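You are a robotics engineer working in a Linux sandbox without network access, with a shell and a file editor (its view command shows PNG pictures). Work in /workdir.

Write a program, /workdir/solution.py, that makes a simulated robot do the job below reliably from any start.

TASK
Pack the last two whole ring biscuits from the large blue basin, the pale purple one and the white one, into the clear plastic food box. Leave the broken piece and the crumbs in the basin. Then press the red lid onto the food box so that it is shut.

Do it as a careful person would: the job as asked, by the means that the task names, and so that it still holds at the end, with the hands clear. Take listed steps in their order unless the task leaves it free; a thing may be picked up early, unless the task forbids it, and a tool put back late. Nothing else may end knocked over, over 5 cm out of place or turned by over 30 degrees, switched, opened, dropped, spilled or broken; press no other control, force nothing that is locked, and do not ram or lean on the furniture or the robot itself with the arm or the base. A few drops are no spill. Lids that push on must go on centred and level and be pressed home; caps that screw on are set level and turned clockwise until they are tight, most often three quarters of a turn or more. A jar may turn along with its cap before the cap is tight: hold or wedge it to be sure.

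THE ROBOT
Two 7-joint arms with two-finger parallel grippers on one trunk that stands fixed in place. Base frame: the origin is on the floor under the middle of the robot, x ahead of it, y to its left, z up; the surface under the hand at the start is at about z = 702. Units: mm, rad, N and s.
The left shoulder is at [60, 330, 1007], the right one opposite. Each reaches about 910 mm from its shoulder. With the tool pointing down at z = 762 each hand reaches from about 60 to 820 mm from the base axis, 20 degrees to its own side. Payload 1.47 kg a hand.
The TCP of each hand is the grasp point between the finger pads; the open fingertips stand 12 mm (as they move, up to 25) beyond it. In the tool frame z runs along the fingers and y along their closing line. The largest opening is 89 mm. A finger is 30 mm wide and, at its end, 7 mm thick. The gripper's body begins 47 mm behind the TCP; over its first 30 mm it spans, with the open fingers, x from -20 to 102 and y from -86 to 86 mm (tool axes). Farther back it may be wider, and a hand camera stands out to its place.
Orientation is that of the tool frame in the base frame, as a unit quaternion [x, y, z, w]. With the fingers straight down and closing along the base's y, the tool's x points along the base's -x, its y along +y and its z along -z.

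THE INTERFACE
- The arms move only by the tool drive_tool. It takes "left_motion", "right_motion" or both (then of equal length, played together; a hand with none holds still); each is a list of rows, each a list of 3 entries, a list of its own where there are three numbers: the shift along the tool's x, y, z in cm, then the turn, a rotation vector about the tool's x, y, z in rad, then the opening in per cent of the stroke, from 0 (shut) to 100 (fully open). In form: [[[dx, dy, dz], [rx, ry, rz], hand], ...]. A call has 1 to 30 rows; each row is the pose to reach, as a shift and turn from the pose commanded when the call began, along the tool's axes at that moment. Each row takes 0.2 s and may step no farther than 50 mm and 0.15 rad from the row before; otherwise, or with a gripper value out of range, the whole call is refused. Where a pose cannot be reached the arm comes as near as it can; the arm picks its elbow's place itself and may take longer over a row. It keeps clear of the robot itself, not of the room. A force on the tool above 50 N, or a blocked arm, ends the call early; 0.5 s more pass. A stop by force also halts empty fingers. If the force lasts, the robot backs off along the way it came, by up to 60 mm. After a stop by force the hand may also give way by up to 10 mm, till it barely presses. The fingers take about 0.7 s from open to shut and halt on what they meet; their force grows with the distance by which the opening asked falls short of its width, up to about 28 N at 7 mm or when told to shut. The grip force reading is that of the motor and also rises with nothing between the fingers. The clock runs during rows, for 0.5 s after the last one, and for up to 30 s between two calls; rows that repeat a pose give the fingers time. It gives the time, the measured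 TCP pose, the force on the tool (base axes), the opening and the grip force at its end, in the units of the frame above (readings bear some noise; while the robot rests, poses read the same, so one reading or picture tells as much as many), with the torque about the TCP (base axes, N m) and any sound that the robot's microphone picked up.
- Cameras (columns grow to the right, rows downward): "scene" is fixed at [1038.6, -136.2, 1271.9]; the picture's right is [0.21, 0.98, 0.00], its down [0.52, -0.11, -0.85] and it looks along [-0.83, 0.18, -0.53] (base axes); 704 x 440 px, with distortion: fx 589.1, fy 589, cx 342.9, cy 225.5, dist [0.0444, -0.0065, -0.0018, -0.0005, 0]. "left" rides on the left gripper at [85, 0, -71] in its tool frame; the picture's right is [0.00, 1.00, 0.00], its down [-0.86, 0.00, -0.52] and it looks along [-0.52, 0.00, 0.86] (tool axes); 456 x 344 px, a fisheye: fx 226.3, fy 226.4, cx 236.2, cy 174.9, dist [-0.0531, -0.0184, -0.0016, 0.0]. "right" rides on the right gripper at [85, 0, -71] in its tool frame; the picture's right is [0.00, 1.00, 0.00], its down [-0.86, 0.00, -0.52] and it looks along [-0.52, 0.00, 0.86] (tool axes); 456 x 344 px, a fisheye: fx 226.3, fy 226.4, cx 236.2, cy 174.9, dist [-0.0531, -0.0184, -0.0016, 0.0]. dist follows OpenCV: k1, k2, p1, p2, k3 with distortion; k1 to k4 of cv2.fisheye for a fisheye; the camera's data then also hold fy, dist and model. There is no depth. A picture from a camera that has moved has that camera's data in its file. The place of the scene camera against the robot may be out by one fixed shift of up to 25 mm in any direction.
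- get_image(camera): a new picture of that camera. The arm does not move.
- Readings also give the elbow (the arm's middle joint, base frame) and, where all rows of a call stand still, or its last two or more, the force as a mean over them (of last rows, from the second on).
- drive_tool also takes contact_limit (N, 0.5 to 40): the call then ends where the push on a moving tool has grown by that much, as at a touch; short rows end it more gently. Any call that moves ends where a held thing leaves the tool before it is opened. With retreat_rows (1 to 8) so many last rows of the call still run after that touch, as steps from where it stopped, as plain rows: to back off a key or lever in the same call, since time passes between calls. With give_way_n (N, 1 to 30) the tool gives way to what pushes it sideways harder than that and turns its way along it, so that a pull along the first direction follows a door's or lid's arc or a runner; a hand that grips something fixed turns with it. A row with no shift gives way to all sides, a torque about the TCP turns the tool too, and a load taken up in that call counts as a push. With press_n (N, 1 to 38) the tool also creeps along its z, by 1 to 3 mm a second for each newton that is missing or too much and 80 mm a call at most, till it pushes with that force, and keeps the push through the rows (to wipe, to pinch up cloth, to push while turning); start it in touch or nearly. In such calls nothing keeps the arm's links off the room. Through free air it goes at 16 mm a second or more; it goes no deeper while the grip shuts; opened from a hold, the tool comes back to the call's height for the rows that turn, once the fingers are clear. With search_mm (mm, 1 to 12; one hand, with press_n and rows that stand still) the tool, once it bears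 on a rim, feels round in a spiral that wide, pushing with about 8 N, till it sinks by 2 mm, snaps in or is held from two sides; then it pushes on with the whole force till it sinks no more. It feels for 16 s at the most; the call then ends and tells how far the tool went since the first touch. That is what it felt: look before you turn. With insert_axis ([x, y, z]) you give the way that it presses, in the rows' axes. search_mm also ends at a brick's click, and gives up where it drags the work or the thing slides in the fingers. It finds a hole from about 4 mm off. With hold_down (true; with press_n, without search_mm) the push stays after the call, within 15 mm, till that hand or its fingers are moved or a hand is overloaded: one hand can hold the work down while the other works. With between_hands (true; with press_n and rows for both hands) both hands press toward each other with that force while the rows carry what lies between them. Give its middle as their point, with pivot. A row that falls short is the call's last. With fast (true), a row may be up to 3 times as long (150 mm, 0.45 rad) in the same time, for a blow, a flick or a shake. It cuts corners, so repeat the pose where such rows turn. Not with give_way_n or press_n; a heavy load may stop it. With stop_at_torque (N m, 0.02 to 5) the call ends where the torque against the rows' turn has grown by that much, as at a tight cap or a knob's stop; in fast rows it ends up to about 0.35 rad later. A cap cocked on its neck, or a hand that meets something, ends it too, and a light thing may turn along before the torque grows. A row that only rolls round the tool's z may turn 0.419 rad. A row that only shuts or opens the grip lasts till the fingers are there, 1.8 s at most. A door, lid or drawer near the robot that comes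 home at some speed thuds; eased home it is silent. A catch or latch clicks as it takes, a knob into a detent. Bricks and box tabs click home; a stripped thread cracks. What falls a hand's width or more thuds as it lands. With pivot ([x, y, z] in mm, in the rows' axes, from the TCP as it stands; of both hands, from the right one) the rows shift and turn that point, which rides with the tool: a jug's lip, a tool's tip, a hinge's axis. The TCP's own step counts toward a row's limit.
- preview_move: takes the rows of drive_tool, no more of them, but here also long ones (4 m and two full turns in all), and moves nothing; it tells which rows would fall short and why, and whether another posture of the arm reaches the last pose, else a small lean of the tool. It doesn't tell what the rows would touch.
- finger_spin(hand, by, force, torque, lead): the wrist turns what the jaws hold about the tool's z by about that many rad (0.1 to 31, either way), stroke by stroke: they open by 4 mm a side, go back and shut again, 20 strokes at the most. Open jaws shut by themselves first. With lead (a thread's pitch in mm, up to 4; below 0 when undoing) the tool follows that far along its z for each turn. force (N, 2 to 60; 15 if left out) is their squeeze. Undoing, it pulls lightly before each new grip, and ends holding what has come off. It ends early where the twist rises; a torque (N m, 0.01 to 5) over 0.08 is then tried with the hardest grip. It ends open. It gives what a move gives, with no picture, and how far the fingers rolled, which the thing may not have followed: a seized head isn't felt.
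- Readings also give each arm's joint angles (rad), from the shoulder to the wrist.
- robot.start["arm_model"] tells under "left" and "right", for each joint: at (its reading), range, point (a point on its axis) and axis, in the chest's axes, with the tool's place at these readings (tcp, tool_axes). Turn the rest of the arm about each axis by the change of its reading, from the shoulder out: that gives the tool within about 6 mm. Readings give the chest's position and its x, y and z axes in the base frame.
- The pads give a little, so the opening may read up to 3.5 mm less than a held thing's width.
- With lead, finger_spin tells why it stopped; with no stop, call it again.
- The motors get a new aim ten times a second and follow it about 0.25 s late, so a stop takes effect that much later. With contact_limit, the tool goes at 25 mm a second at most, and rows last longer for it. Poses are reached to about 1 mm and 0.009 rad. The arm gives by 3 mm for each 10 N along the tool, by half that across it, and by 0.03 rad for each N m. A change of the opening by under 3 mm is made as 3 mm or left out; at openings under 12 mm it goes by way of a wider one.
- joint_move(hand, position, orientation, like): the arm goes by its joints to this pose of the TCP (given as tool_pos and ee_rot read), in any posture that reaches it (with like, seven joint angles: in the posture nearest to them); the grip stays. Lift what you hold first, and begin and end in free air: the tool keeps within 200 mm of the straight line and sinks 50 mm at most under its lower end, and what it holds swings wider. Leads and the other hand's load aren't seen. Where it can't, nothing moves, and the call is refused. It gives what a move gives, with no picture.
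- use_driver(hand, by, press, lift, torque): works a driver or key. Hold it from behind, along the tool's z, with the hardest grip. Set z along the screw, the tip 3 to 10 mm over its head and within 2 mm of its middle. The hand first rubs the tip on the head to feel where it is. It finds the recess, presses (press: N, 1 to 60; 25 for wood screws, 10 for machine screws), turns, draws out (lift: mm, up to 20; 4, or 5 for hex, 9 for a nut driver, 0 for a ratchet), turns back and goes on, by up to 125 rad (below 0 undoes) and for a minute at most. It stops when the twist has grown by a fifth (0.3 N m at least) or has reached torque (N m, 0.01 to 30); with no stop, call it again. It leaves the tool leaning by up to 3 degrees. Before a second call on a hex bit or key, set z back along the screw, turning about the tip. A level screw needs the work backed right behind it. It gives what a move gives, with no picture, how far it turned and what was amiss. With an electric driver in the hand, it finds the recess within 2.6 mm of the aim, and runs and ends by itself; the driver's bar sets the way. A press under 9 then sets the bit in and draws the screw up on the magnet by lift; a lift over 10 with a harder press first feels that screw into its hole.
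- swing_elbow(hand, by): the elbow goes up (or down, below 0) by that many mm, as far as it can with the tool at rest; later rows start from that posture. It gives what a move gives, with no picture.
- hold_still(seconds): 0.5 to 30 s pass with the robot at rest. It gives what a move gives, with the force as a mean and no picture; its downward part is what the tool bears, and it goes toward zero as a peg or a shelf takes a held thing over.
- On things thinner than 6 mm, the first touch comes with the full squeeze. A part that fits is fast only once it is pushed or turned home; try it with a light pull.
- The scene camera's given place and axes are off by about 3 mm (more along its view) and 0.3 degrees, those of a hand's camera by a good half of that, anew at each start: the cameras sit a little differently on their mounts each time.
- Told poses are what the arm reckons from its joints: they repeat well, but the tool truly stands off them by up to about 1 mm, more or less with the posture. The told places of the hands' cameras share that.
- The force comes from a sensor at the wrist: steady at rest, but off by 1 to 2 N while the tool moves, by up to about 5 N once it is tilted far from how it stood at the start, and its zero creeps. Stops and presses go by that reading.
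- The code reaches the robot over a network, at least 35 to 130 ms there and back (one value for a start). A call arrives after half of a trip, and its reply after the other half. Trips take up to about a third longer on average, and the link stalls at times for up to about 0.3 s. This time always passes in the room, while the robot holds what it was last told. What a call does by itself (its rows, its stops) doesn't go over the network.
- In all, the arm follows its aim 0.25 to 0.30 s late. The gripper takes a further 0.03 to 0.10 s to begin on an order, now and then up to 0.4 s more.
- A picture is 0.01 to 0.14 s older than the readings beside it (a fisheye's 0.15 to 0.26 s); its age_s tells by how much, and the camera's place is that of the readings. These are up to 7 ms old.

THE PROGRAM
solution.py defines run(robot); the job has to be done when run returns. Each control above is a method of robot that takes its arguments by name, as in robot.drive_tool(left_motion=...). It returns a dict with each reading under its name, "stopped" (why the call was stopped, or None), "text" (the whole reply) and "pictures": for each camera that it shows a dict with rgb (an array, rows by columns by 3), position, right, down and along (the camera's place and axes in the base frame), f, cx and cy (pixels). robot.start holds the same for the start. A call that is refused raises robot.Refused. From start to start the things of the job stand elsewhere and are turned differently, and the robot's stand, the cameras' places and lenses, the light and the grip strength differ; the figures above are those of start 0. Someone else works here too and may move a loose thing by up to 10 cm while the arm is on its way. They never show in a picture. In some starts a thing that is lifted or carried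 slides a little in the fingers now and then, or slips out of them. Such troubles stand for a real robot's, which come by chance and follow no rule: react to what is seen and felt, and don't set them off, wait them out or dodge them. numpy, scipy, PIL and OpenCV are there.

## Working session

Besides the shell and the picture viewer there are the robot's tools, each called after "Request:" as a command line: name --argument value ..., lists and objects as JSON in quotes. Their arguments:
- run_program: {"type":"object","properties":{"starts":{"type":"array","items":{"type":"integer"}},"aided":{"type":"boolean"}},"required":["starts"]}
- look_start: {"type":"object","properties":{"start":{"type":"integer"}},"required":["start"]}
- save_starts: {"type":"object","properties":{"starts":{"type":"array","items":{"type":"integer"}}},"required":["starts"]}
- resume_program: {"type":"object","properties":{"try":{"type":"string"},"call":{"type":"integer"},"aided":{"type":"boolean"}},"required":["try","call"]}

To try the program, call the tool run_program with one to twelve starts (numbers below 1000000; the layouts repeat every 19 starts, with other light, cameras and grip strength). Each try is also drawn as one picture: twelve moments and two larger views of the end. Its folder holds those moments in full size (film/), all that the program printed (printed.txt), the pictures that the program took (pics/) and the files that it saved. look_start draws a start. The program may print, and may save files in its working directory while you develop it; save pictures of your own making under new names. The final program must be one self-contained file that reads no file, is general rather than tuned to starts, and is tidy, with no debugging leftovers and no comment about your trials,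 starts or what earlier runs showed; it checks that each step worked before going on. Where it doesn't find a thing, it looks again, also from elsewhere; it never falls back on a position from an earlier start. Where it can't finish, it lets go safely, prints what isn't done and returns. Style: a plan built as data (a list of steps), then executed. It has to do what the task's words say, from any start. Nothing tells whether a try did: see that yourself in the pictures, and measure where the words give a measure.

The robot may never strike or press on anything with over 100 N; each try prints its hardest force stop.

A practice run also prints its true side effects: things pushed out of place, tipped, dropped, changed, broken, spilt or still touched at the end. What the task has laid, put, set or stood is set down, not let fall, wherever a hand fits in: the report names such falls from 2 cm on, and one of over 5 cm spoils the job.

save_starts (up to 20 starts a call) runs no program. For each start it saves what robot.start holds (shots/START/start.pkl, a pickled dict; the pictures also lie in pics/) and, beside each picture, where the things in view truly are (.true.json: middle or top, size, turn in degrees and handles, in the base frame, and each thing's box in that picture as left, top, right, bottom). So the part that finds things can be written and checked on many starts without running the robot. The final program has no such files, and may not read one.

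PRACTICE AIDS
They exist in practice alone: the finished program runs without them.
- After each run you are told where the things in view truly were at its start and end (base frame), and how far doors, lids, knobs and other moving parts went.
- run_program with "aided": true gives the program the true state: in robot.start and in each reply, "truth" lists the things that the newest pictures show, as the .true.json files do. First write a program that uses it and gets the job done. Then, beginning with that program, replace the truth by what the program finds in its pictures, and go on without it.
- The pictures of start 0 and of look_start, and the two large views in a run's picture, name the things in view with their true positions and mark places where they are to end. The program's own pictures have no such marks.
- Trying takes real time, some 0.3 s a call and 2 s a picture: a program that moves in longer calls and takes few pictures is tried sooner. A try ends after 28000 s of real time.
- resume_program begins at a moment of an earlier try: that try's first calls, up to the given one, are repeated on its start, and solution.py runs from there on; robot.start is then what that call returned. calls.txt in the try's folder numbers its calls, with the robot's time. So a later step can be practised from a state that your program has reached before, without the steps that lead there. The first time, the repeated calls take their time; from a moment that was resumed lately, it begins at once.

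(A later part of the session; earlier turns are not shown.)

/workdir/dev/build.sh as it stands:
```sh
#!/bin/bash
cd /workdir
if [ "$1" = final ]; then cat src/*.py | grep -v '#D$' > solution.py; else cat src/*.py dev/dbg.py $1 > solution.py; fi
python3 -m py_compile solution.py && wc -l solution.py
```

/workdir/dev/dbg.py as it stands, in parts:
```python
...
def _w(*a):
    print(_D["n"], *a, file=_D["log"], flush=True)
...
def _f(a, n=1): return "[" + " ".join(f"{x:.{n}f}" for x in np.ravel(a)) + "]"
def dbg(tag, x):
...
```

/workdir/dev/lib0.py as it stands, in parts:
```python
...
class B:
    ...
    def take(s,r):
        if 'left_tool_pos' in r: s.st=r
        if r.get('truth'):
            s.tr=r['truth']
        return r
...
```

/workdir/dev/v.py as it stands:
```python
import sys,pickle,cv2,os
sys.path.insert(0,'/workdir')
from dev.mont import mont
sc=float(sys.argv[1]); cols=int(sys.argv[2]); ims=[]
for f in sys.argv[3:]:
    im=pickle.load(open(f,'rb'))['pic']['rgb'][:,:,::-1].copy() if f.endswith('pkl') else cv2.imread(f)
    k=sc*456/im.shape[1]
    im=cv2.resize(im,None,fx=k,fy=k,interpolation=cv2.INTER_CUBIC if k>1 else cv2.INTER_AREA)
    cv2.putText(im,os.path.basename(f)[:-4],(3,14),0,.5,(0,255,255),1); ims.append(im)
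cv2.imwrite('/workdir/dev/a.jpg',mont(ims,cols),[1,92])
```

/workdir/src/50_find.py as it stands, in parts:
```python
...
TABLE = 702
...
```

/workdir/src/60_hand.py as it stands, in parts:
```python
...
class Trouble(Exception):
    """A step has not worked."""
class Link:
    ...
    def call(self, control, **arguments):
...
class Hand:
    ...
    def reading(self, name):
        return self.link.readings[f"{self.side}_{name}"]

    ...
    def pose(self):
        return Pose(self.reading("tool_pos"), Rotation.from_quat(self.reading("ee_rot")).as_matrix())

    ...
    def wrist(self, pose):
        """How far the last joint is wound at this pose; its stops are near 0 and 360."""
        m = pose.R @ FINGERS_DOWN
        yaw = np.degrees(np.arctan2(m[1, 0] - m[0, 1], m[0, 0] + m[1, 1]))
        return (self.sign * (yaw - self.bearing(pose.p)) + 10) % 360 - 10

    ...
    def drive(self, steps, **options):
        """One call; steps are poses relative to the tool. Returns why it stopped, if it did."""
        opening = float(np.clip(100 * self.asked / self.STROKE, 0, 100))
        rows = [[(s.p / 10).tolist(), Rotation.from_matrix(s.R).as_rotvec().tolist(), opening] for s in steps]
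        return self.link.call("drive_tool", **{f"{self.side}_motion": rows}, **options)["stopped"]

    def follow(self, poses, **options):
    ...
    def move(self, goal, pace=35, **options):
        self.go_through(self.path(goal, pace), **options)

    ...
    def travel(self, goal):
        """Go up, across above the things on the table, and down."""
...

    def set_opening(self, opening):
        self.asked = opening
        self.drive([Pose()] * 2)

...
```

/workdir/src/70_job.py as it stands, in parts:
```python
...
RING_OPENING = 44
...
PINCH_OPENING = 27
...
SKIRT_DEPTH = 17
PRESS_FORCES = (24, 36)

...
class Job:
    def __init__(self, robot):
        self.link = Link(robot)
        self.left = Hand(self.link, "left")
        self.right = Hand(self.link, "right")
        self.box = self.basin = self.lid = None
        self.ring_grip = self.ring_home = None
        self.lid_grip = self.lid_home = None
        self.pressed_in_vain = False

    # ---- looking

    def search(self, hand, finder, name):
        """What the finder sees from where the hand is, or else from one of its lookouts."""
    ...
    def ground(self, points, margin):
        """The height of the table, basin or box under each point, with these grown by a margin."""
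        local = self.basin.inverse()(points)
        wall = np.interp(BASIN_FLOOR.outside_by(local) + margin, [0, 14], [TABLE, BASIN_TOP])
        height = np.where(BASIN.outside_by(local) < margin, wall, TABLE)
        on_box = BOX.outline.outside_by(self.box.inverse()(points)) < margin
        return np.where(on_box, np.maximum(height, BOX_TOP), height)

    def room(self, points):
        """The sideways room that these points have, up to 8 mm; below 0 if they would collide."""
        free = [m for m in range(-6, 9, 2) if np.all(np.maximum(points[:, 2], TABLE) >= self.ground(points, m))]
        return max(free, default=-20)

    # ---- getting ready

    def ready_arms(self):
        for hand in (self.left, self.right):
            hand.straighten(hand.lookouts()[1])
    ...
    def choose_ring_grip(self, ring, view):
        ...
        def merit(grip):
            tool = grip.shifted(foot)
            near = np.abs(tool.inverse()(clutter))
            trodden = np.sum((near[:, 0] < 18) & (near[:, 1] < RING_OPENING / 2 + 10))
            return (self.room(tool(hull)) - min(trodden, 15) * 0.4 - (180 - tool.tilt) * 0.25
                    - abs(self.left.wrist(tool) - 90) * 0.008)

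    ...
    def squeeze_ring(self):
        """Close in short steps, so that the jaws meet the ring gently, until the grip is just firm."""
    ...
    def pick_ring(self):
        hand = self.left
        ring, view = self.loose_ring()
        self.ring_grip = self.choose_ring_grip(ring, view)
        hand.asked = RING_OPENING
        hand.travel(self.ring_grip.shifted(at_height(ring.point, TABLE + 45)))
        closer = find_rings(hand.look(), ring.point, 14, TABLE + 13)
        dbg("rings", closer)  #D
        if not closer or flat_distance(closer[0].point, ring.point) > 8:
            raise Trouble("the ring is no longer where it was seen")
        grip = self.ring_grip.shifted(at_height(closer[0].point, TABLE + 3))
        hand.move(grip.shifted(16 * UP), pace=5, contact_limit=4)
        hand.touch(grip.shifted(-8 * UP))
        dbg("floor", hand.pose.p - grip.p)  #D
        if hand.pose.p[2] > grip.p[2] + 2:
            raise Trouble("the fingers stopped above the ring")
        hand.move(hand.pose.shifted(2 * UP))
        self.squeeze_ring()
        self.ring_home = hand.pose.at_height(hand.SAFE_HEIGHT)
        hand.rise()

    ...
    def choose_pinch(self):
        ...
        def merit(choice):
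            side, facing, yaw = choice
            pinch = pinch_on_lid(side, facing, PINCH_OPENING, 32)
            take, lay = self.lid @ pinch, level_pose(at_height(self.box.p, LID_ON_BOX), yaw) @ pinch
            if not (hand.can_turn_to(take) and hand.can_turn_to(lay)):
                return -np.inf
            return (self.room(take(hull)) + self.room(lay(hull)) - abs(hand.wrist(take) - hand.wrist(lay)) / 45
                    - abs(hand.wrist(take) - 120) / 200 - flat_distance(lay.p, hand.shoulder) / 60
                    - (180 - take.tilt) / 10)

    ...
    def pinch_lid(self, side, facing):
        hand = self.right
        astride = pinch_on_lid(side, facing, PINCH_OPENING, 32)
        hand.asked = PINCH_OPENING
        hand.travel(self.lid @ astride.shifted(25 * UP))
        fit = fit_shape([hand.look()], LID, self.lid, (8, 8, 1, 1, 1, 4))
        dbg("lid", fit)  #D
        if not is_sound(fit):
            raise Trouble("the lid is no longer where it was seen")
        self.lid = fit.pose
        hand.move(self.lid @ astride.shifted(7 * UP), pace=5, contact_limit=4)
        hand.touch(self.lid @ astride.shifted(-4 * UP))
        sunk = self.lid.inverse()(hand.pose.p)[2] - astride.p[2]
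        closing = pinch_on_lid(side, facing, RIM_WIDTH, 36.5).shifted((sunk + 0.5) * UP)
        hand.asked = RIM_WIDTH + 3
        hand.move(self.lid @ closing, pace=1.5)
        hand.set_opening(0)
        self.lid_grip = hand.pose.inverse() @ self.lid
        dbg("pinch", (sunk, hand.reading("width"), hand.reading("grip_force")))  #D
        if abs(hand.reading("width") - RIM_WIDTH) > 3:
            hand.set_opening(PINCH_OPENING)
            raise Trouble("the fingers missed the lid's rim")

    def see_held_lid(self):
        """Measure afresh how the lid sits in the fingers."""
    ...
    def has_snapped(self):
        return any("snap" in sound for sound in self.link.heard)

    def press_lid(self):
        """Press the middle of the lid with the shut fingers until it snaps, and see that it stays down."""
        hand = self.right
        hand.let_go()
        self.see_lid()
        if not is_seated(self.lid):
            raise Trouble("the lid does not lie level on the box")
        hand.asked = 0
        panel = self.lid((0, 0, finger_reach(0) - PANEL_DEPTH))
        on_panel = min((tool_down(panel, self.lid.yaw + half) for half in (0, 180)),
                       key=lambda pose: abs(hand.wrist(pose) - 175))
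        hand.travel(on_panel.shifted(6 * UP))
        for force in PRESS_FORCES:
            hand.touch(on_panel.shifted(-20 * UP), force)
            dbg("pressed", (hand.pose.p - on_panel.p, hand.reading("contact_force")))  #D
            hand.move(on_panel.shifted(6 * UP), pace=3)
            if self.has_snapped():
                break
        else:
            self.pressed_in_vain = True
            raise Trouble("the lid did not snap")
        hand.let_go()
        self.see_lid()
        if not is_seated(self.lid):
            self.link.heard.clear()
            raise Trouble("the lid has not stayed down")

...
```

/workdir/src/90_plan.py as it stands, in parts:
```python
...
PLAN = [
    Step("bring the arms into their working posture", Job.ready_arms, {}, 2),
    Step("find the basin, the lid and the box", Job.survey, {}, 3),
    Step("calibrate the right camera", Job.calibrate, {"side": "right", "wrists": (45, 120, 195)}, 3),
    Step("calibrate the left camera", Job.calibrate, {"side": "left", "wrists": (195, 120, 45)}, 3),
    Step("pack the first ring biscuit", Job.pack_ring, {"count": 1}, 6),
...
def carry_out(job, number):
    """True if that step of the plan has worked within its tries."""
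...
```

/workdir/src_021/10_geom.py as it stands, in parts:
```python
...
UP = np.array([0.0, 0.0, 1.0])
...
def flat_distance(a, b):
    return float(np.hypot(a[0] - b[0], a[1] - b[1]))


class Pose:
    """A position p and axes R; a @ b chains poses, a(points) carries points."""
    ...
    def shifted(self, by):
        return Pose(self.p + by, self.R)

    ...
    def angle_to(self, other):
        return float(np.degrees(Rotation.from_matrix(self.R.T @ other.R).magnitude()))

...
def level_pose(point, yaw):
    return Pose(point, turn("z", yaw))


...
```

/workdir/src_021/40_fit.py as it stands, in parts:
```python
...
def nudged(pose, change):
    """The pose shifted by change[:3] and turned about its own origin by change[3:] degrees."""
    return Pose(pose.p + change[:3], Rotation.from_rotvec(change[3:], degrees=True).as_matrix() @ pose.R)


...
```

```bash
cd /workdir && cat > dev/d.sh <<'EOF'
for d in $(ls -d /workdir/runs/* | tail -$1); do echo "== $(basename $d)"; awk '/INJECT/{f=1} /pinch/{if(f)print; f=0} (f&&/MOVED| lid \[|INJECT/)||(/TROUBLE|HEARD/&&!/injected/){print}' $d/log.txt | cut -c1-110; done
EOF
bash dev/d.sh 6
```

```text
== 035_start0
37 INJECT 12 23 [491.3 -209.3 817.4]
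44 MOVED lid [550 -230 720] -90.0 -> [526 -210 720] -85.0 t 0
53 lid [525.6 -210.3 729.0] yaw -84.9 tilt 1.4 s1.00 v1.00  | T [526 -210 720] -85 t0
60 lid [525.7 -210.5 728.8] yaw -84.8 tilt 1.0 s0.99 v0.86  | T [526 -210 720] -85 t0
64 pinch [-0.5] [12.7] [28.7]
64 INJECT 14 22 [463.7 -170.2 817.8]
71 MOVED lid [526 -210 720] -85.0 -> [508 -163 751] -64.0 t 21
80 lid [508.6 -165.0 758.5] yaw -64.2 tilt 21.1 s0.98 v1.00  | T [508 -163 751] -64 t21
84 lid [509.2 -165.7 758.9] yaw -63.7 tilt 21.5 s0.99 v0.86  | T [508 -163 751] -64 t21
88 pinch [-0.5] [12.7] [27.1]
111 HEARD snap
== 035_start11
36 INJECT 14 25 [534.3 -135.2 816.7]
43 MOVED lid [600 -180 720] -90.0 -> [586 -122 750] -86.0 t 21
49 lid [586.4 -125.1 757.7] yaw -86.1 tilt 21.6 s0.95 v0.92  | T [586 -122 750] -86 t21
53 lid [586.6 -124.8 757.9] yaw -86.0 tilt 21.1 s1.00 v0.85  | T [586 -122 750] -86 t21
57 pinch [-1.8] [12.8] [27.6]
80 HEARD snap
== 035_start15
36 INJECT 7 24 [502.8 -129.3 807.2]
43 MOVED lid [550 -130 720] -90.0 -> [538 -136 720] -90.0 t 0
49 lid [538.2 -134.9 728.5] yaw -89.9 tilt 0.2 s1.00 v0.91  | T [538 -136 720] -90 t0
56 lid [539.0 -135.0 728.6] yaw -89.9 tilt 0.6 s1.00 v0.86  | T [538 -136 720] -90 t0
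60 pinch [-0.4] [12.7] [19.2]
60 INJECT 20 24 [424.8 4.6 817.4]
67 MOVED lid [538 -136 720] -90.0 -> [468 20 768] -47.0 t 12
76 lid [467.7 19.8 776.1] yaw -47.4 tilt 11.9 s1.00 v0.95  | T [468 20 768] -47 t12
80 lid [468.4 19.8 776.3] yaw -47.1 tilt 12.0 s1.00 v0.87  | T [468 20 768] -47 t12
84 pinch [-0.7] [12.7] [19.7]
106 HEARD snap
== 035_start2
36 INJECT 12 22 [609.6 -116.3 817.7]
43 MOVED lid [600 -180 720] -90.0 -> [601 -110 720] -105.0 t 0
49 lid [600.4 -109.3 728.7] yaw 74.9 tilt 0.4 s1.00 v0.97  | T [601 -110 720] -105 t0
56 lid [600.0 -108.9 728.6] yaw 75.0 tilt 0.5 s1.00 v0.86  | T [601 -110 720] -105 t0
60 pinch [-0.1] [12.8] [27.8]
60 INJECT 10 22 [644.9 -119.2 818.4]
67 MOVED lid [601 -110 720] -105.0 -> [629 -117 720] -110.0 t 0
73 lid [628.4 -116.1 728.8] yaw 70.0 tilt 0.3 s1.00 v0.92  | T [629 -117 720] -110 t0
80 lid [628.2 -115.8 728.5] yaw 70.2 tilt 0.5 s1.00 v0.86  | T [629 -117 720] -110 t0
84 pinch [-0.2] [12.8] [27.8]
84 INJECT 9 24 [674.0 -132.4 817.8]
91 MOVED lid [629 -117 720] -110.0 -> [650 -128 720] -109.0 t 0
97 lid [649.1 -126.6 728.3] yaw 71.0 tilt 0.7 s1.00 v0.91  | T [650 -128 720] -109 t0
104 lid [648.4 -126.7 728.5] yaw 71.2 tilt 0.8 s0.99 v0.86  | T [650 -128 720] -109 t0
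108 pinch [-0.1] [12.8] [28.0]
130 HEARD snap
== 035_start6
37 INJECT 8 22 [486.0 -89.9 817.8]
44 MOVED lid [550 -130 720] -90.0 -> [512 -90 720] -82.0 t 0
53 lid [513.3 -89.1 728.9] yaw -82.4 tilt 0.9 s1.00 v1.00  | T [512 -90 720] -82 t0
60 lid [513.6 -89.2 729.1] yaw -82.3 tilt 0.8 s1.00 v0.86  | T [512 -90 720] -82 t0
64 pinch [-0.8] [12.8] [28.3]
64 INJECT 14 22 [446.6 -22.8 817.9]
71 MOVED lid [512 -90 720] -82.0 -> [445 -8 720] -22.0 t 0
77 lid [445.4 -6.8 728.6] yaw -21.7 tilt 0.3 s1.00 v1.00  | T [445 -8 720] -22 t0
84 lid [445.4 -6.4 728.8] yaw -21.8 tilt 0.5 s0.93 v0.86  | T [445 -8 720] -22 t0
88 pinch [-3.5] [12.5] [27.9]
88 INJECT 15 20 [427.8 12.0 814.7]
95 MOVED food box [432 98 732] -6.0 -> [430 104 732] -11.0 t 0
95 MOVED lid [445 -8 720] -22.0 -> [429 42 745] -7.0 t 50
101 lid [428.7 36.2 750.1] yaw -7.4 tilt 50.6 s1.00 v1.00  | T [429 42 745] -7 t50
103 TROUBLE stopped in row 25 (right hand): the force on the tool changed by as much as was asked; the command
110 lid [428.8 36.4 750.0] yaw -7.4 tilt 50.8 s1.00 v1.00  | T [429 42 745] -7 t50
112 TROUBLE stopped in row 25 (right hand): the force on the tool changed by as much as was asked; the command
119 lid [428.9 36.3 750.1] yaw -7.3 tilt 50.9 s1.00 v1.00  | T [429 42 745] -7 t50
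121 TROUBLE stopped in row 24 (right hand): the force on the tool changed by as much as was asked; the command
128 lid [429.0 36.3 749.9] yaw -7.3 tilt 50.7 s1.00 v1.00  | T [429 42 745] -7 t50
130 TROUBLE stopped in row 24 (right hand): the force on the tool changed by as much as was asked; the command
137 lid [428.8 36.4 749.8] yaw -7.4 tilt 50.5 s1.00 v1.00  | T [429 42 745] -7 t50
139 TROUBLE stopped in row 25 (right hand): the force on the tool changed by as much as was asked; the command
146 lid [429.1 36.3 750.0] yaw -7.4 tilt 50.9 s1.00 v1.00  | T [429 42 745] -7 t50
148 TROUBLE stopped in row 25 (right hand): the force on the tool changed by as much as was asked; the command
155 lid [429.0 36.3 749.8] yaw -7.4 tilt 50.7 s1.00 v1.00  | T [429 42 745] -7 t50
157 TROUBLE stopped in row 25 (right hand): the force on the tool changed by as much as was asked; the command
164 lid [428.9 36.3 749.9] yaw -7.4 tilt 50.7 s1.00 v1.00  | T [429 42 745] -7 t50
166 TROUBLE stopped in row 25 (right hand): the force on the tool changed by as much as was asked; the command
173 lid [428.9 36.3 750.3] yaw -7.3 tilt 51.0 s1.00 v1.00  | T [429 42 745] -7 t50
175 TROUBLE stopped in row 25 (right hand): the force on the tool changed by as much as was asked; the command
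== 035_start8
36 INJECT 14 27 [443.0 -85.3 817.2]
43 MOVED lid [500 -130 720] -90.0 -> [501 -79 751] -108.0 t 21
49 lid [501.2 -82.7 758.0] yaw 72.2 tilt 21.7 s0.94 v0.90  | T [501 -79 751] -108 t21
53 lid [502.0 -82.2 757.8] yaw 72.3 tilt 21.2 s0.97 v0.86  | T [501 -79 751] -108 t21
57 pinch [0.2] [12.8] [28.3]
79 HEARD snap
```

```bash
cd /workdir && ls runs/035_start6/film; python3 dev/v.py 1 2 $(ls runs/035_start6/film/*.png | sed -n '7,10p')
```

```text
00_0s.png
01_19s.png
02_44s.png
03_62s.png
04_80s.png
05_102s.png
06_121s.png
07_151s.png
08_181s.png
09_215s.png
10_268s.png
11_314s.png
```

View /workdir/dev/a.jpg

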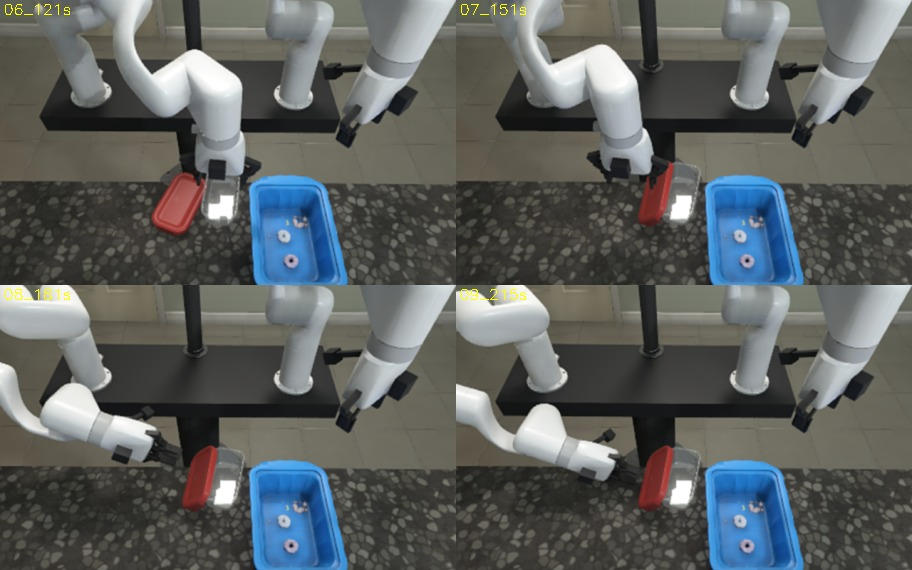

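```bash
cd /workdir && tail -14 runs/035_start8/log.txt | cut -c1-130; sed -n 76,81p runs/035_start8/calls.txt; grep -E "^(13[2-7]) " runs/034_start100/calls.txt; python3 - <<'EOF'
def sub(path, old, new, count=1):
    s = open(path).read()
    assert old in s, (path, old)
    open(path, "w").write(s.replace(old, new, count))
J="src/70_job.py"
sub(J,'''        free = [m for m in range(-6, 9, 2) if np.all(np.maximum(points[:, 2], TABLE) >= self.ground(points, m))]
        return max(free, default=-20)
''','''        free = [m for m in range(-6, 9, 2) if np.all(np.maximum(points[:, 2], TABLE) >= self.ground(points, m))]
        return max(free) if free and points[:, 2].min() > TABLE - 5 else -20

    def times_failed(self, grip):
        """How often the tool has come away empty from about this pose."""
        return sum(flat_distance(grip.p, other.p) < 25 and grip.angle_to(other) < 35 for other in self.failed_grips)
''')
sub(J,'''        self.pressed_in_vain = False

''','''        self.failed_grips = []
        self.pressed_in_vain = False

''')
sub(J,'''- abs(self.left.wrist(tool) - 90) * 0.008)''','''- abs(self.left.wrist(tool) - 90) * 0.008 - 4 * self.times_failed(tool))''')
sub(J,'''        hand.asked = RING_OPENING
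        hand.travel(self.ring_grip''','''        self.failed_grips.append(self.ring_grip.shifted(ring.point))
        hand.asked = RING_OPENING
        hand.travel(self.ring_grip''')
sub(J,'''        self.squeeze_ring()
''','''        self.squeeze_ring()
        self.failed_grips.pop()
''')
sub(J,'''- (180 - take.tilt) / 10)''','''- (180 - take.tilt) / 5 - 8 * self.times_failed(take))''')
sub(J,'''        hand.asked = PINCH_OPENING
        hand.travel(self.lid @ astride''','''        self.failed_grips.append(self.lid @ astride)
        hand.asked = PINCH_OPENING
        hand.travel(self.lid @ astride''')
sub(J,'''            raise Trouble("the fingers missed the lid's rim")
''','''            raise Trouble("the fingers missed the lid's rim")
        self.failed_grips.pop()
''')
EOF
cat > dev/x_res.py <<'EOF'

def _run(robot):
    robot.start.setdefault("arm_model", {"left": {"point": [[60,330,1007]]}, "right": {"point": [[60,-330,1007]]}})
    job = Job(robot)
    job.right.mount = nudged(Pose(), np.array(MOUNT))
    job.box = level_pose((432.3, 98.3, 763), -6.2)
    job.basin = level_pose((550, 260, 785), -90)
    job.lid_home = level_pose((445, -8, 729), -22)
    for n in (6, 7, 8): carry_out(job, n)
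EOF
python3 - <<'EOF'
import re
l=[x for x in open('/workdir/runs/035_start6/log.txt') if 'mount' in x][0]
m=re.search(r"mount \[(.*?)\] \[(.*?)\]",l)
open('/workdir/dev/x_res.py','a').write("MOUNT = %s\n"%[float(v) for v in (m.group(1)+" "+m.group(2)).split()])
EOF
dev/build.sh dev/x_res.py
```

```text
57 pinch [0.2] [12.8] [28.3]
60 MOVED lid [501 -79 751] -108.0 -> [466 54 799] -95.0 t 1
60 lid [465.7 53.0 806.5] yaw 84.5 tilt 1.5 s0.97 v0.72  | T [466 54 799] -95 t1
63 MOVED lid [466 54 799] -95.0 -> [472 58 791] -95.0 t 4
63 lid [472.6 57.9 798.5] yaw 85.1 tilt 4.1 s0.98 v0.72  | T [472 58 791] -95 t4
66 down [0.7 0.4 0.5] yaw 0.1 tilt 0.3 
68 MOVED lid [472 58 791] -95.0 -> [466 54 764] -95.0 t 1
68 lid [466.1 52.9 772.4] yaw 85.3 tilt 1.3 s1.00 v0.72  | T [466 54 764] -95 t1
70 STEP press the lid shut [108.7]
76 lid [465.7 52.9 771.0] yaw 85.1 tilt 0.6 s1.00 v0.86  | T [466 54 763] -95 t0
79 HEARD snap
79 pressed [0.6 0.2 -0.3] [-0.1 0.3 1.3]
87 lid [466.6 54.0 771.1] yaw 84.9 tilt 0.5 s1.00 v0.86  | T [467 54 763] -95 t0
87 STEP take the hands away [132.4]
76 114.3 s get_image
77 116.0 s drive_tool
78 118.7 s drive_tool
79 124.3 s drive_tool
80 125.8 s drive_tool
81 127.2 s drive_tool
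132 228.8 s get_image
133 230.4 s drive_tool
134 233.0 s drive_tool
135 239.0 s drive_tool
136 240.6 s drive_tool
137 242.1 s drive_tool
1156 solution.py
```

Request:
resume_program --try "035_start6" --call 95 --aided true

```text
start 6: the program ran to its end; ended at 320 s after 88 calls; force stops 0; side effects: none; picture: runs/036_start6/film.png
truly, at the start (base frame, mm): ring biscuit middle [595.0, 260.0, 712.0], turned -90.0 degrees; food box middle [432.0, 98.0, 732.0], turned -6.0 degrees; ring biscuit middle [535.0, 250.0, 711.0], turned -90.0 degrees; large serving basin middle [550.0, 260.0, 743.0], turned -90.0 degrees; icing crumb middle [486.0, 310.0, 708.0], turned -92.0 degrees; icing crumb middle [502.0, 310.0, 708.0], turned -93.0 degrees; broken biscuit middle [498.0, 292.0, 709.0], turned -92.0 degrees; icing crumb middle [495.0, 265.0, 707.0], turned -92.0 degrees; lid middle [550.0, -130.0, 720.0], turned -90.0 degrees; taped biscuit carton middle [856.0, 261.0, 822.0], turned -88.0 degrees
truly, at the end (base frame, mm): ring biscuit middle [595.0, 260.0, 712.0], turned -90.0 degrees; food box middle [439.0, 108.0, 732.0], turned -7.0 degrees; ring biscuit middle [535.0, 250.0, 711.0], turned -90.0 degrees; large serving basin middle [550.0, 260.0, 743.0], turned -90.0 degrees; icing crumb middle [486.0, 310.0, 708.0], turned -92.0 degrees; icing crumb middle [502.0, 310.0, 708.0], turned -93.0 degrees; broken biscuit middle [498.0, 292.0, 709.0], turned -92.0 degrees; icing crumb middle [495.0, 265.0, 707.0], turned -92.0 degrees; lid middle [439.0, 108.0, 761.0], turned -7.0 degrees; tongs middle [526.0, -640.0, 717.0], turned 2.0 degrees
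Trying to lay the lid on the box: the lid has not gone over the box's rim
```

```bash
cd /workdir && cat $(ls -d runs/* | tail -1)/log.txt | cut -c1-130
```

```text
0 STEP lay the lid on the box [147.0]
8 lid [429.0 36.2 750.3] yaw -7.3 tilt 50.7 s1.00 v1.00  | T [429 42 745] -7 t50
12 lid [428.4 36.2 749.9] yaw -7.5 tilt 50.4 s1.00 v0.86  | T [429 42 745] -7 t50
16 pinch [-0.2] [12.5] [28.2]
20 MOVED lid [429 42 745] -7.0 -> [433 98 842] 174.0 t 1
20 lid [434.6 98.7 848.7] yaw 174.4 tilt 1.4 s1.00 v0.73  | T [433 98 842] 174 t1
23 MOVED lid [433 98 842] 174.0 -> [426 103 793] 173.0 t 5
23 lid [427.3 104.7 800.6] yaw 173.5 tilt 4.1 s1.00 v0.73  | T [426 103 793] 173 t5
26 down [-4.6 1.7 8.8] yaw 0.1 tilt 5.4 
28 MOVED food box [430 104 732] -11.0 -> [438 104 733] -10.0 t 0
28 MOVED lid [426 103 793] 173.0 -> [435 95 778] 174.0 t 4
28 lid [436.1 95.3 785.8] yaw 173.9 tilt 3.6 s0.97 v0.71  | T [435 95 778] 174 t4
28 TROUBLE the lid has not gone over the box's rim
28 STEP lay the lid on the box [193.9]
38 MOVED food box [438 104 733] -10.0 -> [438 108 732] -7.0 t 0
38 MOVED lid [435 95 778] 174.0 -> [445 -8 720] -22.0 t 0
44 lid [446.1 -7.1 728.6] yaw -22.4 tilt 0.3 s1.00 v1.00  | T [445 -8 720] -22 t0
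47 box [439.1 108.7 762.9] yaw -7.7 tilt 0.0 s0.89 v1.00  | T [438 108 732] -7 t0
51 lid [446.0 -7.0 728.7] yaw -22.4 tilt 0.4 s0.92 v0.86  | T [445 -8 720] -22 t0
55 pinch [-3.7] [12.0] [28.3]
58 MOVED lid [445 -8 720] -22.0 -> [439 108 814] -8.0 t 9
58 lid [439.1 109.0 823.7] yaw -8.0 tilt 4.9 s0.95 v0.71  | T [439 108 814] -8 t9
61 MOVED lid [439 108 814] -8.0 -> [445 112 789] -8.0 t 6
61 lid [446.1 112.8 798.0] yaw -8.0 tilt 4.3 s0.91 v0.71  | T [445 112 789] -8 t6
64 down [0.1 0.3 2.7] yaw 0.0 tilt 0.2 
66 MOVED lid [445 112 789] -8.0 -> [439 107 765] -7.0 t 2
66 lid [439.0 108.2 773.9] yaw -7.7 tilt 2.3 s1.00 v0.71  | T [439 107 765] -7 t2
68 STEP press the lid shut [281.7]
74 lid [438.9 107.6 770.7] yaw -7.5 tilt 0.7 s1.00 v0.98  | T [438 107 763] -7 t0
78 HEARD snap
78 pressed [1.2 1.3 -1.0] [-0.2 0.8 1.4]
83 MOVED lid [439 107 765] -7.0 -> [439 108 761] -7.0 t 0
86 lid [440.8 108.3 769.5] yaw -7.3 tilt 0.1 s1.00 v0.98  | T [439 108 761] -7 t0
86 STEP take the hands away [311.8]
```

```bash
cd /workdir && cat > dev/x_tmp.py <<'EOF'

def _run(robot):
    robot.start.setdefault("arm_model", {"left": {"point": [[60,330,1007]]}, "right": {"point": [[60,-330,1007]]}})
    job = Job(robot); hand = job.right; hand.asked = 0
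    p0 = hand.pose
    r = hand.follow([p0.shifted(-k * UP) for k in list(range(1, 16)) + [15] * 5], contact_limit=40)
    def tr():
        t = {t["name"]: t for t in job.link.call("get_image", camera="scene")["truth"]}
        return t["lid"]["centre"], t["food box"]["centre"]
    _w(r, _f(hand.pose.p - p0.p), hand.reading("contact_force"), tr())
    hand.move(p0, pace=3)
    _w(tr())
EOF
dev/build.sh dev/x_tmp.py
```

```text
1158 solution.py
```

Request:
resume_program --try "035_start8" --call 78 --aided true

```text
start 8: the program ran to its end; ended at 125 s after 3 calls; force stops 0; side effects: none; picture: runs/037_start8/film.png
truly, at the start (base frame, mm): ring biscuit middle [545.0, 260.0, 712.0], turned -90.0 degrees; food box middle [467.0, 53.0, 732.0], turned -95.0 degrees; ring biscuit middle [485.0, 250.0, 711.0], turned -90.0 degrees; lid middle [500.0, -130.0, 720.0], turned -90.0 degrees; large serving basin middle [500.0, 260.0, 743.0], turned -90.0 degrees; icing crumb middle [445.0, 265.0, 707.0], turned -92.0 degrees; broken biscuit middle [448.0, 292.0, 709.0], turned -92.0 degrees; icing crumb middle [430.0, 289.0, 707.0], turned -92.0 degrees; icing crumb middle [436.0, 310.0, 708.0], turned -92.0 degrees; icing crumb middle [452.0, 310.0, 708.0], turned -93.0 degrees; taped biscuit carton middle [806.0, 261.0, 822.0], turned -88.0 degrees
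truly, at the end (base frame, mm): ring biscuit middle [545.0, 260.0, 712.0], turned -90.0 degrees; food box middle [466.0, 54.0, 732.0], turned -95.0 degrees; ring biscuit middle [485.0, 250.0, 711.0], turned -90.0 degrees; lid middle [466.0, 54.0, 761.0], turned -95.0 degrees; large serving basin middle [500.0, 260.0, 743.0], turned -90.0 degrees; icing crumb middle [445.0, 265.0, 707.0], turned -92.0 degrees; icing crumb middle [430.0, 289.0, 707.0], turned -92.0 degrees; broken biscuit middle [448.0, 292.0, 709.0], turned -92.0 degrees; icing crumb middle [452.0, 310.0, 708.0], turned -93.0 degrees; icing crumb middle [436.0, 310.0, 708.0], turned -92.0 degrees; taped biscuit carton middle [806.0, 261.0, 822.0], turned -88.0 degrees
```

```bash
cd /workdir && cat $(ls -d runs/* | tail -1)/log.txt | cut -c1-130
```

```text
1 HEARD snap
2 None [0.8 0.7 -8.1] [-2.9, -2.6, 12.3] ([467.0, 54.0, 761.0], [467.0, 54.0, 732.0])
3 TROUBLE CRASH Traceback (most recent call last):
  File "solution.py", line 1144, in run
    try: _run(robot)
         ~~~~^^^^^^^
  File "solution.py", line 1157, in _run
    hand.move(p0, pace=3)
    ~~~~~~~~~^^^^^^^^^^^^
  File "solution.py", line 555, in move
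    self.go_through(self.path(goal, pace), **options)
    ~~~~~~~~~~~~~~~^^^^^^^^^^^^^^^^^^^^^^^^^^^^^^^^^^
  File "solution.py", line 552, in go_through
    raise Trouble(f"the {self.side} hand fell short of {poses[-1].p.round()}")
<run_path>.Trouble: the right hand fell short of [466.  52. 798.]
```

```bash
cd /workdir && cat > dev/x_tmp.py <<'EOF'

def _run(robot):
    robot.start.setdefault("arm_model", {"left": {"point": [[60,330,1007]]}, "right": {"point": [[60,-330,1007]]}})
    job = Job(robot); hand = job.right; hand.asked = 0
    hand.move(hand.pose.shifted(-3 * UP), pace=5, contact_limit=6)
    p0 = hand.pose
    def tr():
        t = {t["name"]: t for t in job.link.call("get_image", camera="scene")["truth"]}
        return t["lid"]["centre"], t["food box"]["centre"]
    for f in (26, 36):
        r = hand.drive([Pose()] * 15, press_n=f)
        _w(job.link.readings["text"][:600])
        _w(r, _f(hand.pose.p - p0.p), hand.reading("contact_force"), tr())
        hand.drive([Pose()] * 2)
        _w(_f(hand.pose.p - p0.p), hand.reading("contact_force"))
    hand.move(p0.shifted(10 * UP), pace=3)
    _w(_f(hand.pose.p - p0.p), tr())
EOF
dev/build.sh dev/x_tmp.py
```

```text
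1163 solution.py
```

Request:
resume_program --try "035_start8" --call 78 --aided true

```text
start 8: the program ran to its end; ended at 132 s after 8 calls; force stops 0; side effects: food box/cap is still touched; picture: runs/038_start8/film.png
truly, at the start (base frame, mm): ring biscuit middle [545.0, 260.0, 712.0], turned -90.0 degrees; food box middle [467.0, 53.0, 732.0], turned -95.0 degrees; ring biscuit middle [485.0, 250.0, 711.0], turned -90.0 degrees; lid middle [500.0, -130.0, 720.0], turned -90.0 degrees; large serving basin middle [500.0, 260.0, 743.0], turned -90.0 degrees; icing crumb middle [445.0, 265.0, 707.0], turned -92.0 degrees; broken biscuit middle [448.0, 292.0, 709.0], turned -92.0 degrees; icing crumb middle [430.0, 289.0, 707.0], turned -92.0 degrees; icing crumb middle [436.0, 310.0, 708.0], turned -92.0 degrees; icing crumb middle [452.0, 310.0, 708.0], turned -93.0 degrees; taped biscuit carton middle [806.0, 261.0, 822.0], turned -88.0 degrees
truly, at the end (base frame, mm): ring biscuit middle [545.0, 260.0, 712.0], turned -90.0 degrees; food box middle [464.0, 52.0, 732.0], turned -95.0 degrees; ring biscuit middle [485.0, 250.0, 711.0], turned -90.0 degrees; lid middle [464.0, 52.0, 761.0], turned -95.0 degrees; large serving basin middle [500.0, 260.0, 743.0], turned -90.0 degrees; icing crumb middle [445.0, 265.0, 707.0], turned -92.0 degrees; icing crumb middle [430.0, 289.0, 707.0], turned -92.0 degrees; broken biscuit middle [448.0, 292.0, 709.0], turned -92.0 degrees; icing crumb middle [452.0, 310.0, 708.0], turned -93.0 degrees; icing crumb middle [436.0, 310.0, 708.0], turned -92.0 degrees; taped biscuit carton middle [806.0, 261.0, 822.0], turned -88.0 degrees
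```

```bash
cd /workdir && cat $(ls -d runs/* | tail -1)/log.txt | grep -v "^left_" | cut -c1-330
```

```text
2 HEARD snap
2 time_s: 123.4
right_tool_pos: [469.1, 55.8, 789.7]
right_ee_rot: [0.736, 0.677, 0.004, 0.0]
right_contact_force: [-5.1, -5.0, 25.6]
right_mean force: [-4.91, -4.83, 22.19]
right_wrist_torque: [-0.29, 0.1, -0.01]
right_width: 0.0
right_grip_force: 22.2
right_joint a
3 None [3.3 3.2 -5.2] [-5.1, -5.0, 25.6] ([469.0, 56.0, 761.0], [469.0, 56.0, 732.0])
4 [3.5 3.4 -5.2] [-4.6, -4.5, 25.3]
5 time_s: 128.2
right_tool_pos: [470.2, 56.8, 789.3]
right_ee_rot: [0.736, 0.677, 0.007, 0.001]
right_contact_force: [-6.5, -6.2, 35.9]
right_mean force: [-7.57, -7.17, 35.23]
right_wrist_torque: [-0.4, 0.16, -0.02]
right_width: 0.0
right_grip_force: 22.2
right_joint 
6 None [4.4 4.2 -5.6] [-6.5, -6.2, 35.9] ([470.0, 58.0, 761.0], [470.0, 58.0, 732.0])
7 [4.6 4.4 -5.6] [-6.1, -5.5, 35.5]
8 TROUBLE CRASH Traceback (most recent call last):
  File "solution.py", line 1144, in run
    try: _run(robot)
         ~~~~^^^^^^^
  File "solution.py", line 1162, in _run
    hand.move(p0.shifted(10 * UP), pace=3)
    ~~~~~~~~~^^^^^^^^^^^^^^^^^^^^^^^^^^^^^
  File "solution.py", line 555, in move
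    self.go_through(self.path(goal, pace), **options)
    ~~~~~~~~~~~~~~~^^^^^^^^^^^^^^^^^^^^^^^^^^^^^^^^^^
  File "solution.py", line 552, in go_through
    raise Trouble(f"the {self.side} hand fell short of {poses[-1].p.round()}")
<run_path>.Trouble: the right hand fell short of [466.  53. 805.]
```

```bash
cd /workdir && python3 - <<'EOF'
J="src/70_job.py"
s=open(J).read()
a=s.index("        hand.travel(on_panel.shifted(6 * UP))"); b=s.index("            if self.has_snapped():\n                break")
s=s[:a]+'''        for force in PRESS_FORCES:
            hand.travel(on_panel.shifted(4 * UP))
            hand.press(force)
'''+s[b:]
s=s.replace("PRESS_FORCES = (24, 36)","PRESS_FORCES = (26, 36)")
open(J,"w").write(s)
H="src/60_hand.py"
s=open(H).read()
s=s.replace('''    def set_opening(self''','''    def press(self, force):
        """Push along the fingers with that force for three seconds, and back off."""
        self.drive([Pose()] * 15, press_n=force)
        dbg("pressed", (self.pose.p, self.reading("contact_force")))  #D
        self.drive([Pose((0, 0, -5 * k)) for k in range(1, 8)])

    def set_opening(self''')
open(H,"w").write(s)
EOF
cat > dev/x_rdrop.py <<'EOF'

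del PLAN[6:8]; del PLAN[2]
_place = Job.place_ring
_go = Hand.go_through
_S = dict(n=0, on=False, rng=None)
def place(self, packed):
    if _S["rng"] is None: _S["rng"] = np.random.RandomState(int(abs(self.box.p[0] * 100)))
    _S["n"] += 1
    _S["on"] = _S["n"] in (1, 3)
    try: _place(self, packed)
    finally: _S["on"] = False
def go(self, poses, **o):
    if not _S["on"]: return _go(self, poses, **o)
    k = _S["rng"].randint(1, len(poses) - 3)
    _w("INJECT", k, len(poses), _f(poses[k].p))
    self.follow(poses[:k])
    self.asked = 38
    self.follow(poses[k:k + 2])
    self.set_opening(30)
    raise Trouble("injected")
Job.place_ring = place; Hand.go_through = go
EOF
dev/build.sh dev/x_rdrop.py
```

```text
1171 solution.py
```

Request:
run_program --starts '[1,5,7,9,12,17]' --aided true

```text
start 1: the program ran to its end; ended at 231 s after 147 calls; force stops 0; side effects: none; picture: runs/039_start1/film.png
truly, at the start (base frame, mm): ring biscuit middle [595.0, 210.0, 712.0], turned -90.0 degrees; food box middle [450.0, 39.0, 732.0], turned -176.0 degrees; ring biscuit middle [535.0, 200.0, 711.0], turned -90.0 degrees; large serving basin middle [550.0, 210.0, 743.0], turned -90.0 degrees; broken biscuit middle [498.0, 242.0, 709.0], turned -92.0 degrees; icing crumb middle [486.0, 259.0, 708.0], turned -92.0 degrees; icing crumb middle [495.0, 215.0, 707.0], turned -92.0 degrees; icing crumb middle [502.0, 260.0, 708.0], turned -93.0 degrees; lid middle [550.0, -180.0, 720.0], turned -90.0 degrees; taped biscuit carton middle [856.0, 211.0, 822.0], turned -88.0 degrees
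truly, at the end (base frame, mm): ring biscuit middle [428.0, 35.0, 713.0], turned 132.0 degrees; food box middle [450.0, 39.0, 732.0], turned -176.0 degrees; ring biscuit middle [475.0, 40.0, 712.0], turned -67.0 degrees; icing crumb middle [486.0, 259.0, 708.0], turned -92.0 degrees; icing crumb middle [502.0, 260.0, 708.0], turned -93.0 degrees; large serving basin middle [550.0, 210.0, 743.0], turned -90.0 degrees; broken biscuit middle [498.0, 242.0, 709.0], turned -92.0 degrees; icing crumb middle [495.0, 215.0, 707.0], turned -92.0 degrees; lid middle [550.0, -180.0, 720.0], turned -90.0 degrees; tongs middle [525.0, -690.0, 717.0], turned 2.0 degrees
Trying to pack the first ring biscuit: injected
Trying to pack the second ring biscuit: injected
Done: both ring biscuits are in the food box, and its lid has snapped shut.

start 5: the program ran to its end; ended at 309 s after 181 calls; force stops 0; side effects: none; picture: runs/039_start5/film.png
truly, at the start (base frame, mm): ring biscuit middle [595.0, 260.0, 712.0], turned -90.0 degrees; food box middle [548.0, 63.0, 732.0], turned -145.0 degrees; ring biscuit middle [535.0, 250.0, 711.0], turned -90.0 degrees; lid middle [550.0, -130.0, 720.0], turned -90.0 degrees; large serving basin middle [550.0, 260.0, 743.0], turned -90.0 degrees; icing crumb middle [495.0, 265.0, 707.0], turned -92.0 degrees; icing crumb middle [480.0, 288.0, 707.0], turned -92.0 degrees; broken biscuit middle [498.0, 292.0, 709.0], turned -92.0 degrees
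truly, at the end (base frame, mm): ring biscuit middle [598.0, 150.0, 709.0], turned 63.0 degrees; food box middle [548.0, 63.0, 732.0], turned -145.0 degrees; ring biscuit middle [567.0, 75.0, 712.0], turned -45.0 degrees; large serving basin middle [543.0, 266.0, 743.0], turned -85.0 degrees; icing crumb middle [470.0, 287.0, 707.0], turned -86.0 degrees; broken biscuit middle [490.0, 295.0, 709.0], turned -87.0 degrees; icing crumb middle [489.0, 267.0, 707.0], turned -87.0 degrees; lid middle [550.0, -130.0, 720.0], turned -90.0 degrees; tongs middle [525.0, -640.0, 717.0], turned 2.0 degrees
Trying to pack the first ring biscuit: injected
Trying to pack the second ring biscuit: stopped in row 10 (left hand): the force on the tool changed by as much as was asked; the commanded pose now lies on the row's line, as far along as the tool got
Trying to pack the second ring biscuit: stopped in row 9 (left hand): the force on the tool changed by as much as was asked; the commanded pose now lies on the row's line, as far along as the tool got
Trying to pack the second ring biscuit: stopped in row 9 (left hand): the force on the tool changed by as much as was asked; the commanded pose now lies on the row's line, as far along as the tool got
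Trying to pack the second ring biscuit: stopped in row 9 (left hand): the force on the tool changed by as much as was asked; the commanded pose now lies on the row's line, as far along as the tool got
Trying to pack the second ring biscuit: stopped in row 10 (left hand): the force on the tool changed by as much as was asked; the commanded pose now lies on the row's line, as far along as the tool got
Trying to pack the second ring biscuit: the ring is no longer where it was seen
Not done: pack the second ring biscuit

start 7: the program ran to its end; ended at 288 s after 187 calls; force stops 0; side effects: none; picture: runs/039_start7/film.png
truly, at the start (base frame, mm): ring biscuit middle [595.0, 210.0, 712.0], turned -90.0 degrees; food box middle [484.0, 23.0, 732.0], turned -8.0 degrees; ring biscuit middle [535.0, 200.0, 711.0], turned -90.0 degrees; large serving basin middle [550.0, 210.0, 743.0], turned -90.0 degrees; icing crumb middle [486.0, 259.0, 708.0], turned -92.0 degrees; lid middle [550.0, -180.0, 720.0], turned -90.0 degrees; icing crumb middle [502.0, 260.0, 708.0], turned -93.0 degrees; broken biscuit middle [498.0, 242.0, 709.0], turned -92.0 degrees; icing crumb middle [495.0, 215.0, 707.0], turned -92.0 degrees
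truly, at the end (base frame, mm): ring biscuit middle [507.0, 18.0, 713.0], turned -72.0 degrees; food box middle [484.0, 23.0, 732.0], turned -8.0 degrees; ring biscuit middle [512.0, 166.0, 711.0], turned -83.0 degrees; icing crumb middle [486.0, 259.0, 708.0], turned -92.0 degrees; icing crumb middle [502.0, 260.0, 708.0], turned -93.0 degrees; icing crumb middle [481.0, 249.0, 707.0], turned -92.0 degrees; large serving basin middle [550.0, 210.0, 743.0], turned -90.0 degrees; icing crumb middle [480.0, 238.0, 707.0], turned -92.0 degrees; broken biscuit middle [498.0, 242.0, 709.0], turned -92.0 degrees; icing crumb middle [495.0, 215.0, 707.0], turned -92.0 degrees; lid middle [550.0, -180.0, 720.0], turned -90.0 degrees; tongs middle [525.0, -690.0, 717.0], turned 2.0 degrees
Trying to pack the first ring biscuit: injected
Trying to pack the first ring biscuit: the ring is no longer where it was seen
Trying to pack the second ring biscuit: injected
Trying to pack the second ring biscuit: the ring is no longer where it was seen
Trying to pack the second ring biscuit: the ring is no longer where it was seen
Trying to pack the second ring biscuit: the ring is no longer where it was seen
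Trying to pack the second ring biscuit: stopped in row 9 (left hand): the force on the tool changed by as much as was asked; the commanded pose now lies on the row's line, as far along as the tool got
Trying to pack the second ring biscuit: the ring is no longer where it was seen
Not done: pack the second ring biscuit

start 9: the program ran to its end; ended at 292 s after 184 calls; force stops 0; side effects: none; picture: runs/039_start9/film.png
truly, at the start (base frame, mm): ring biscuit middle [645.0, 260.0, 712.0], turned -90.0 degrees; food box middle [501.0, 99.0, 732.0], turned 2.0 degrees; ring biscuit middle [585.0, 250.0, 711.0], turned -90.0 degrees; lid middle [600.0, -130.0, 720.0], turned -90.0 degrees; large serving basin middle [600.0, 260.0, 743.0], turned -90.0 degrees; icing crumb middle [536.0, 310.0, 708.0], turned -92.0 degrees; icing crumb middle [552.0, 310.0, 708.0], turned -93.0 degrees; broken biscuit middle [548.0, 292.0, 709.0], turned -92.0 degrees; icing crumb middle [545.0, 265.0, 707.0], turned -92.0 degrees
truly, at the end (base frame, mm): ring biscuit middle [523.0, 99.0, 713.0], turned 57.0 degrees; food box middle [501.0, 99.0, 732.0], turned 2.0 degrees; ring biscuit middle [549.0, 214.0, 711.0], turned -80.0 degrees; icing crumb middle [537.0, 309.0, 708.0], turned -92.0 degrees; icing crumb middle [531.0, 288.0, 707.0], turned -92.0 degrees; icing crumb middle [553.0, 311.0, 708.0], turned -94.0 degrees; broken biscuit middle [547.0, 293.0, 709.0], turned -92.0 degrees; large serving basin middle [601.0, 260.0, 743.0], turned -90.0 degrees; icing crumb middle [545.0, 265.0, 707.0], turned -92.0 degrees; lid middle [600.0, -130.0, 720.0], turned -90.0 degrees; tongs middle [576.0, -640.0, 717.0], turned 2.0 degrees
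Trying to pack the first ring biscuit: injected
Trying to pack the first ring biscuit: the ring is no longer where it was seen
Trying to pack the second ring biscuit: injected
Trying to pack the second ring biscuit: the ring is no longer where it was seen
Trying to pack the second ring biscuit: stopped in row 10 (left hand): the force on the tool changed by as much as was asked; the commanded pose now lies on the row's line, as far along as the tool got
Trying to pack the second ring biscuit: stopped in row 10 (left hand): the force on the tool changed by as much as was asked; the commanded pose now lies on the row's line, as far along as the tool got
Trying to pack the second ring biscuit: stopped in row 11 (left hand): the force on the tool changed by as much as was asked; the commanded pose now lies on the row's line, as far along as the tool got
Trying to pack the second ring biscuit: stopped in row 10 (left hand): the force on the tool changed by as much as was asked; the commanded pose now lies on the row's line, as far along as the tool got
Not done: pack the second ring biscuit

start 12: the program ran to its end; ended at 333 s after 209 calls; force stops 0; side effects: none; picture: runs/039_start12/film.png
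truly, at the start (base frame, mm): ring biscuit middle [595.0, 160.0, 712.0], turned -90.0 degrees; food box middle [507.0, -25.0, 732.0], turned 169.0 degrees; ring biscuit middle [535.0, 150.0, 711.0], turned -90.0 degrees; large serving basin middle [550.0, 160.0, 743.0], turned -90.0 degrees; icing crumb middle [495.0, 165.0, 707.0], turned -92.0 degrees; broken biscuit middle [498.0, 192.0, 709.0], turned -92.0 degrees; icing crumb middle [486.0, 209.0, 708.0], turned -92.0 degrees; lid middle [550.0, -230.0, 720.0], turned -90.0 degrees
truly, at the end (base frame, mm): ring biscuit middle [529.0, -31.0, 713.0], turned -167.0 degrees; food box middle [507.0, -25.0, 732.0], turned 169.0 degrees; ring biscuit middle [502.0, 114.0, 711.0], turned -47.0 degrees; lid middle [550.0, -230.0, 720.0], turned -90.0 degrees; icing crumb middle [486.0, 207.0, 708.0], turned -92.0 degrees; icing crumb middle [502.0, 208.0, 708.0], turned -93.0 degrees; icing crumb middle [480.0, 186.0, 707.0], turned -92.0 degrees; broken biscuit middle [498.0, 190.0, 709.0], turned -92.0 degrees; large serving basin middle [550.0, 158.0, 743.0], turned -90.0 degrees; icing crumb middle [495.0, 163.0, 707.0], turned -92.0 degrees; serving spoon middle [551.0, 696.0, 718.0], turned -89.0 degrees
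Trying to pack the first ring biscuit: injected
Trying to pack the first ring biscuit: the ring is no longer where it was seen
Trying to pack the first ring biscuit: the ring is no longer where it was seen
Trying to pack the first ring biscuit: the ring is no longer where it was seen
Trying to pack the second ring biscuit: injected
Trying to pack the second ring biscuit: the ring is no longer where it was seen
Trying to pack the second ring biscuit: the ring is no longer where it was seen
Trying to pack the second ring biscuit: stopped in row 10 (left hand): the force on the tool changed by as much as was asked; the commanded pose now lies on the row's line, as far along as the tool got
Trying to pack the second ring biscuit: stopped in row 10 (left hand): the force on the tool changed by as much as was asked; the commanded pose now lies on the row's line, as far along as the tool got
Trying to pack the second ring biscuit: stopped in row 12 (left hand): the force on the tool changed by as much as was asked; the commanded pose now lies on the row's line, as far along as the tool got
Not done: pack the second ring biscuit

start 17: the program ran to its end; ended at 289 s after 224 calls; force stops 0; side effects: none; picture: runs/039_start17/film.png
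truly, at the start (base frame, mm): ring biscuit middle [545.0, 160.0, 712.0], turned -90.0 degrees; food box middle [456.0, -43.0, 732.0], turned 143.0 degrees; ring biscuit middle [485.0, 150.0, 711.0], turned -90.0 degrees; large serving basin middle [500.0, 160.0, 743.0], turned -90.0 degrees; broken biscuit middle [448.0, 192.0, 709.0], turned -92.0 degrees; icing crumb middle [445.0, 165.0, 707.0], turned -92.0 degrees; icing crumb middle [436.0, 209.0, 708.0], turned -92.0 degrees; lid middle [500.0, -230.0, 720.0], turned -90.0 degrees; taped biscuit carton middle [806.0, 161.0, 822.0], turned -88.0 degrees
truly, at the end (base frame, mm): ring biscuit middle [531.0, 76.0, 709.0], turned 98.0 degrees; food box middle [456.0, -43.0, 732.0], turned 143.0 degrees; ring biscuit middle [473.0, -57.0, 712.0], turned -109.0 degrees; lid middle [500.0, -230.0, 720.0], turned -90.0 degrees; icing crumb middle [436.0, 209.0, 708.0], turned -92.0 degrees; large serving basin middle [500.0, 160.0, 743.0], turned -90.0 degrees; broken biscuit middle [448.0, 192.0, 709.0], turned -92.0 degrees; icing crumb middle [445.0, 165.0, 707.0], turned -92.0 degrees; serving spoon middle [501.0, 696.0, 718.0], turned -89.0 degrees; crumpled film bag middle [733.0, 467.0, 710.0], its own corners [[692.0, 413.0, 710.0], [761.0, 406.0, 711.0], [773.0, 516.0, 709.0], [703.0, 523.0, 709.0]], 100% lying open
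Trying to pack the first ring biscuit: injected
Trying to pack the second ring biscuit: no loose ring biscuit is in sight
Trying to pack the second ring biscuit: no loose ring biscuit is in sight
Trying to pack the second ring biscuit: no loose ring biscuit is in sight
Trying to pack the second ring biscuit: no loose ring biscuit is in sight
Trying to pack the second ring biscuit: no loose ring biscuit is in sight
Trying to pack the second ring biscuit: no loose ring biscuit is in sight
Not done: pack the second ring biscuit
```

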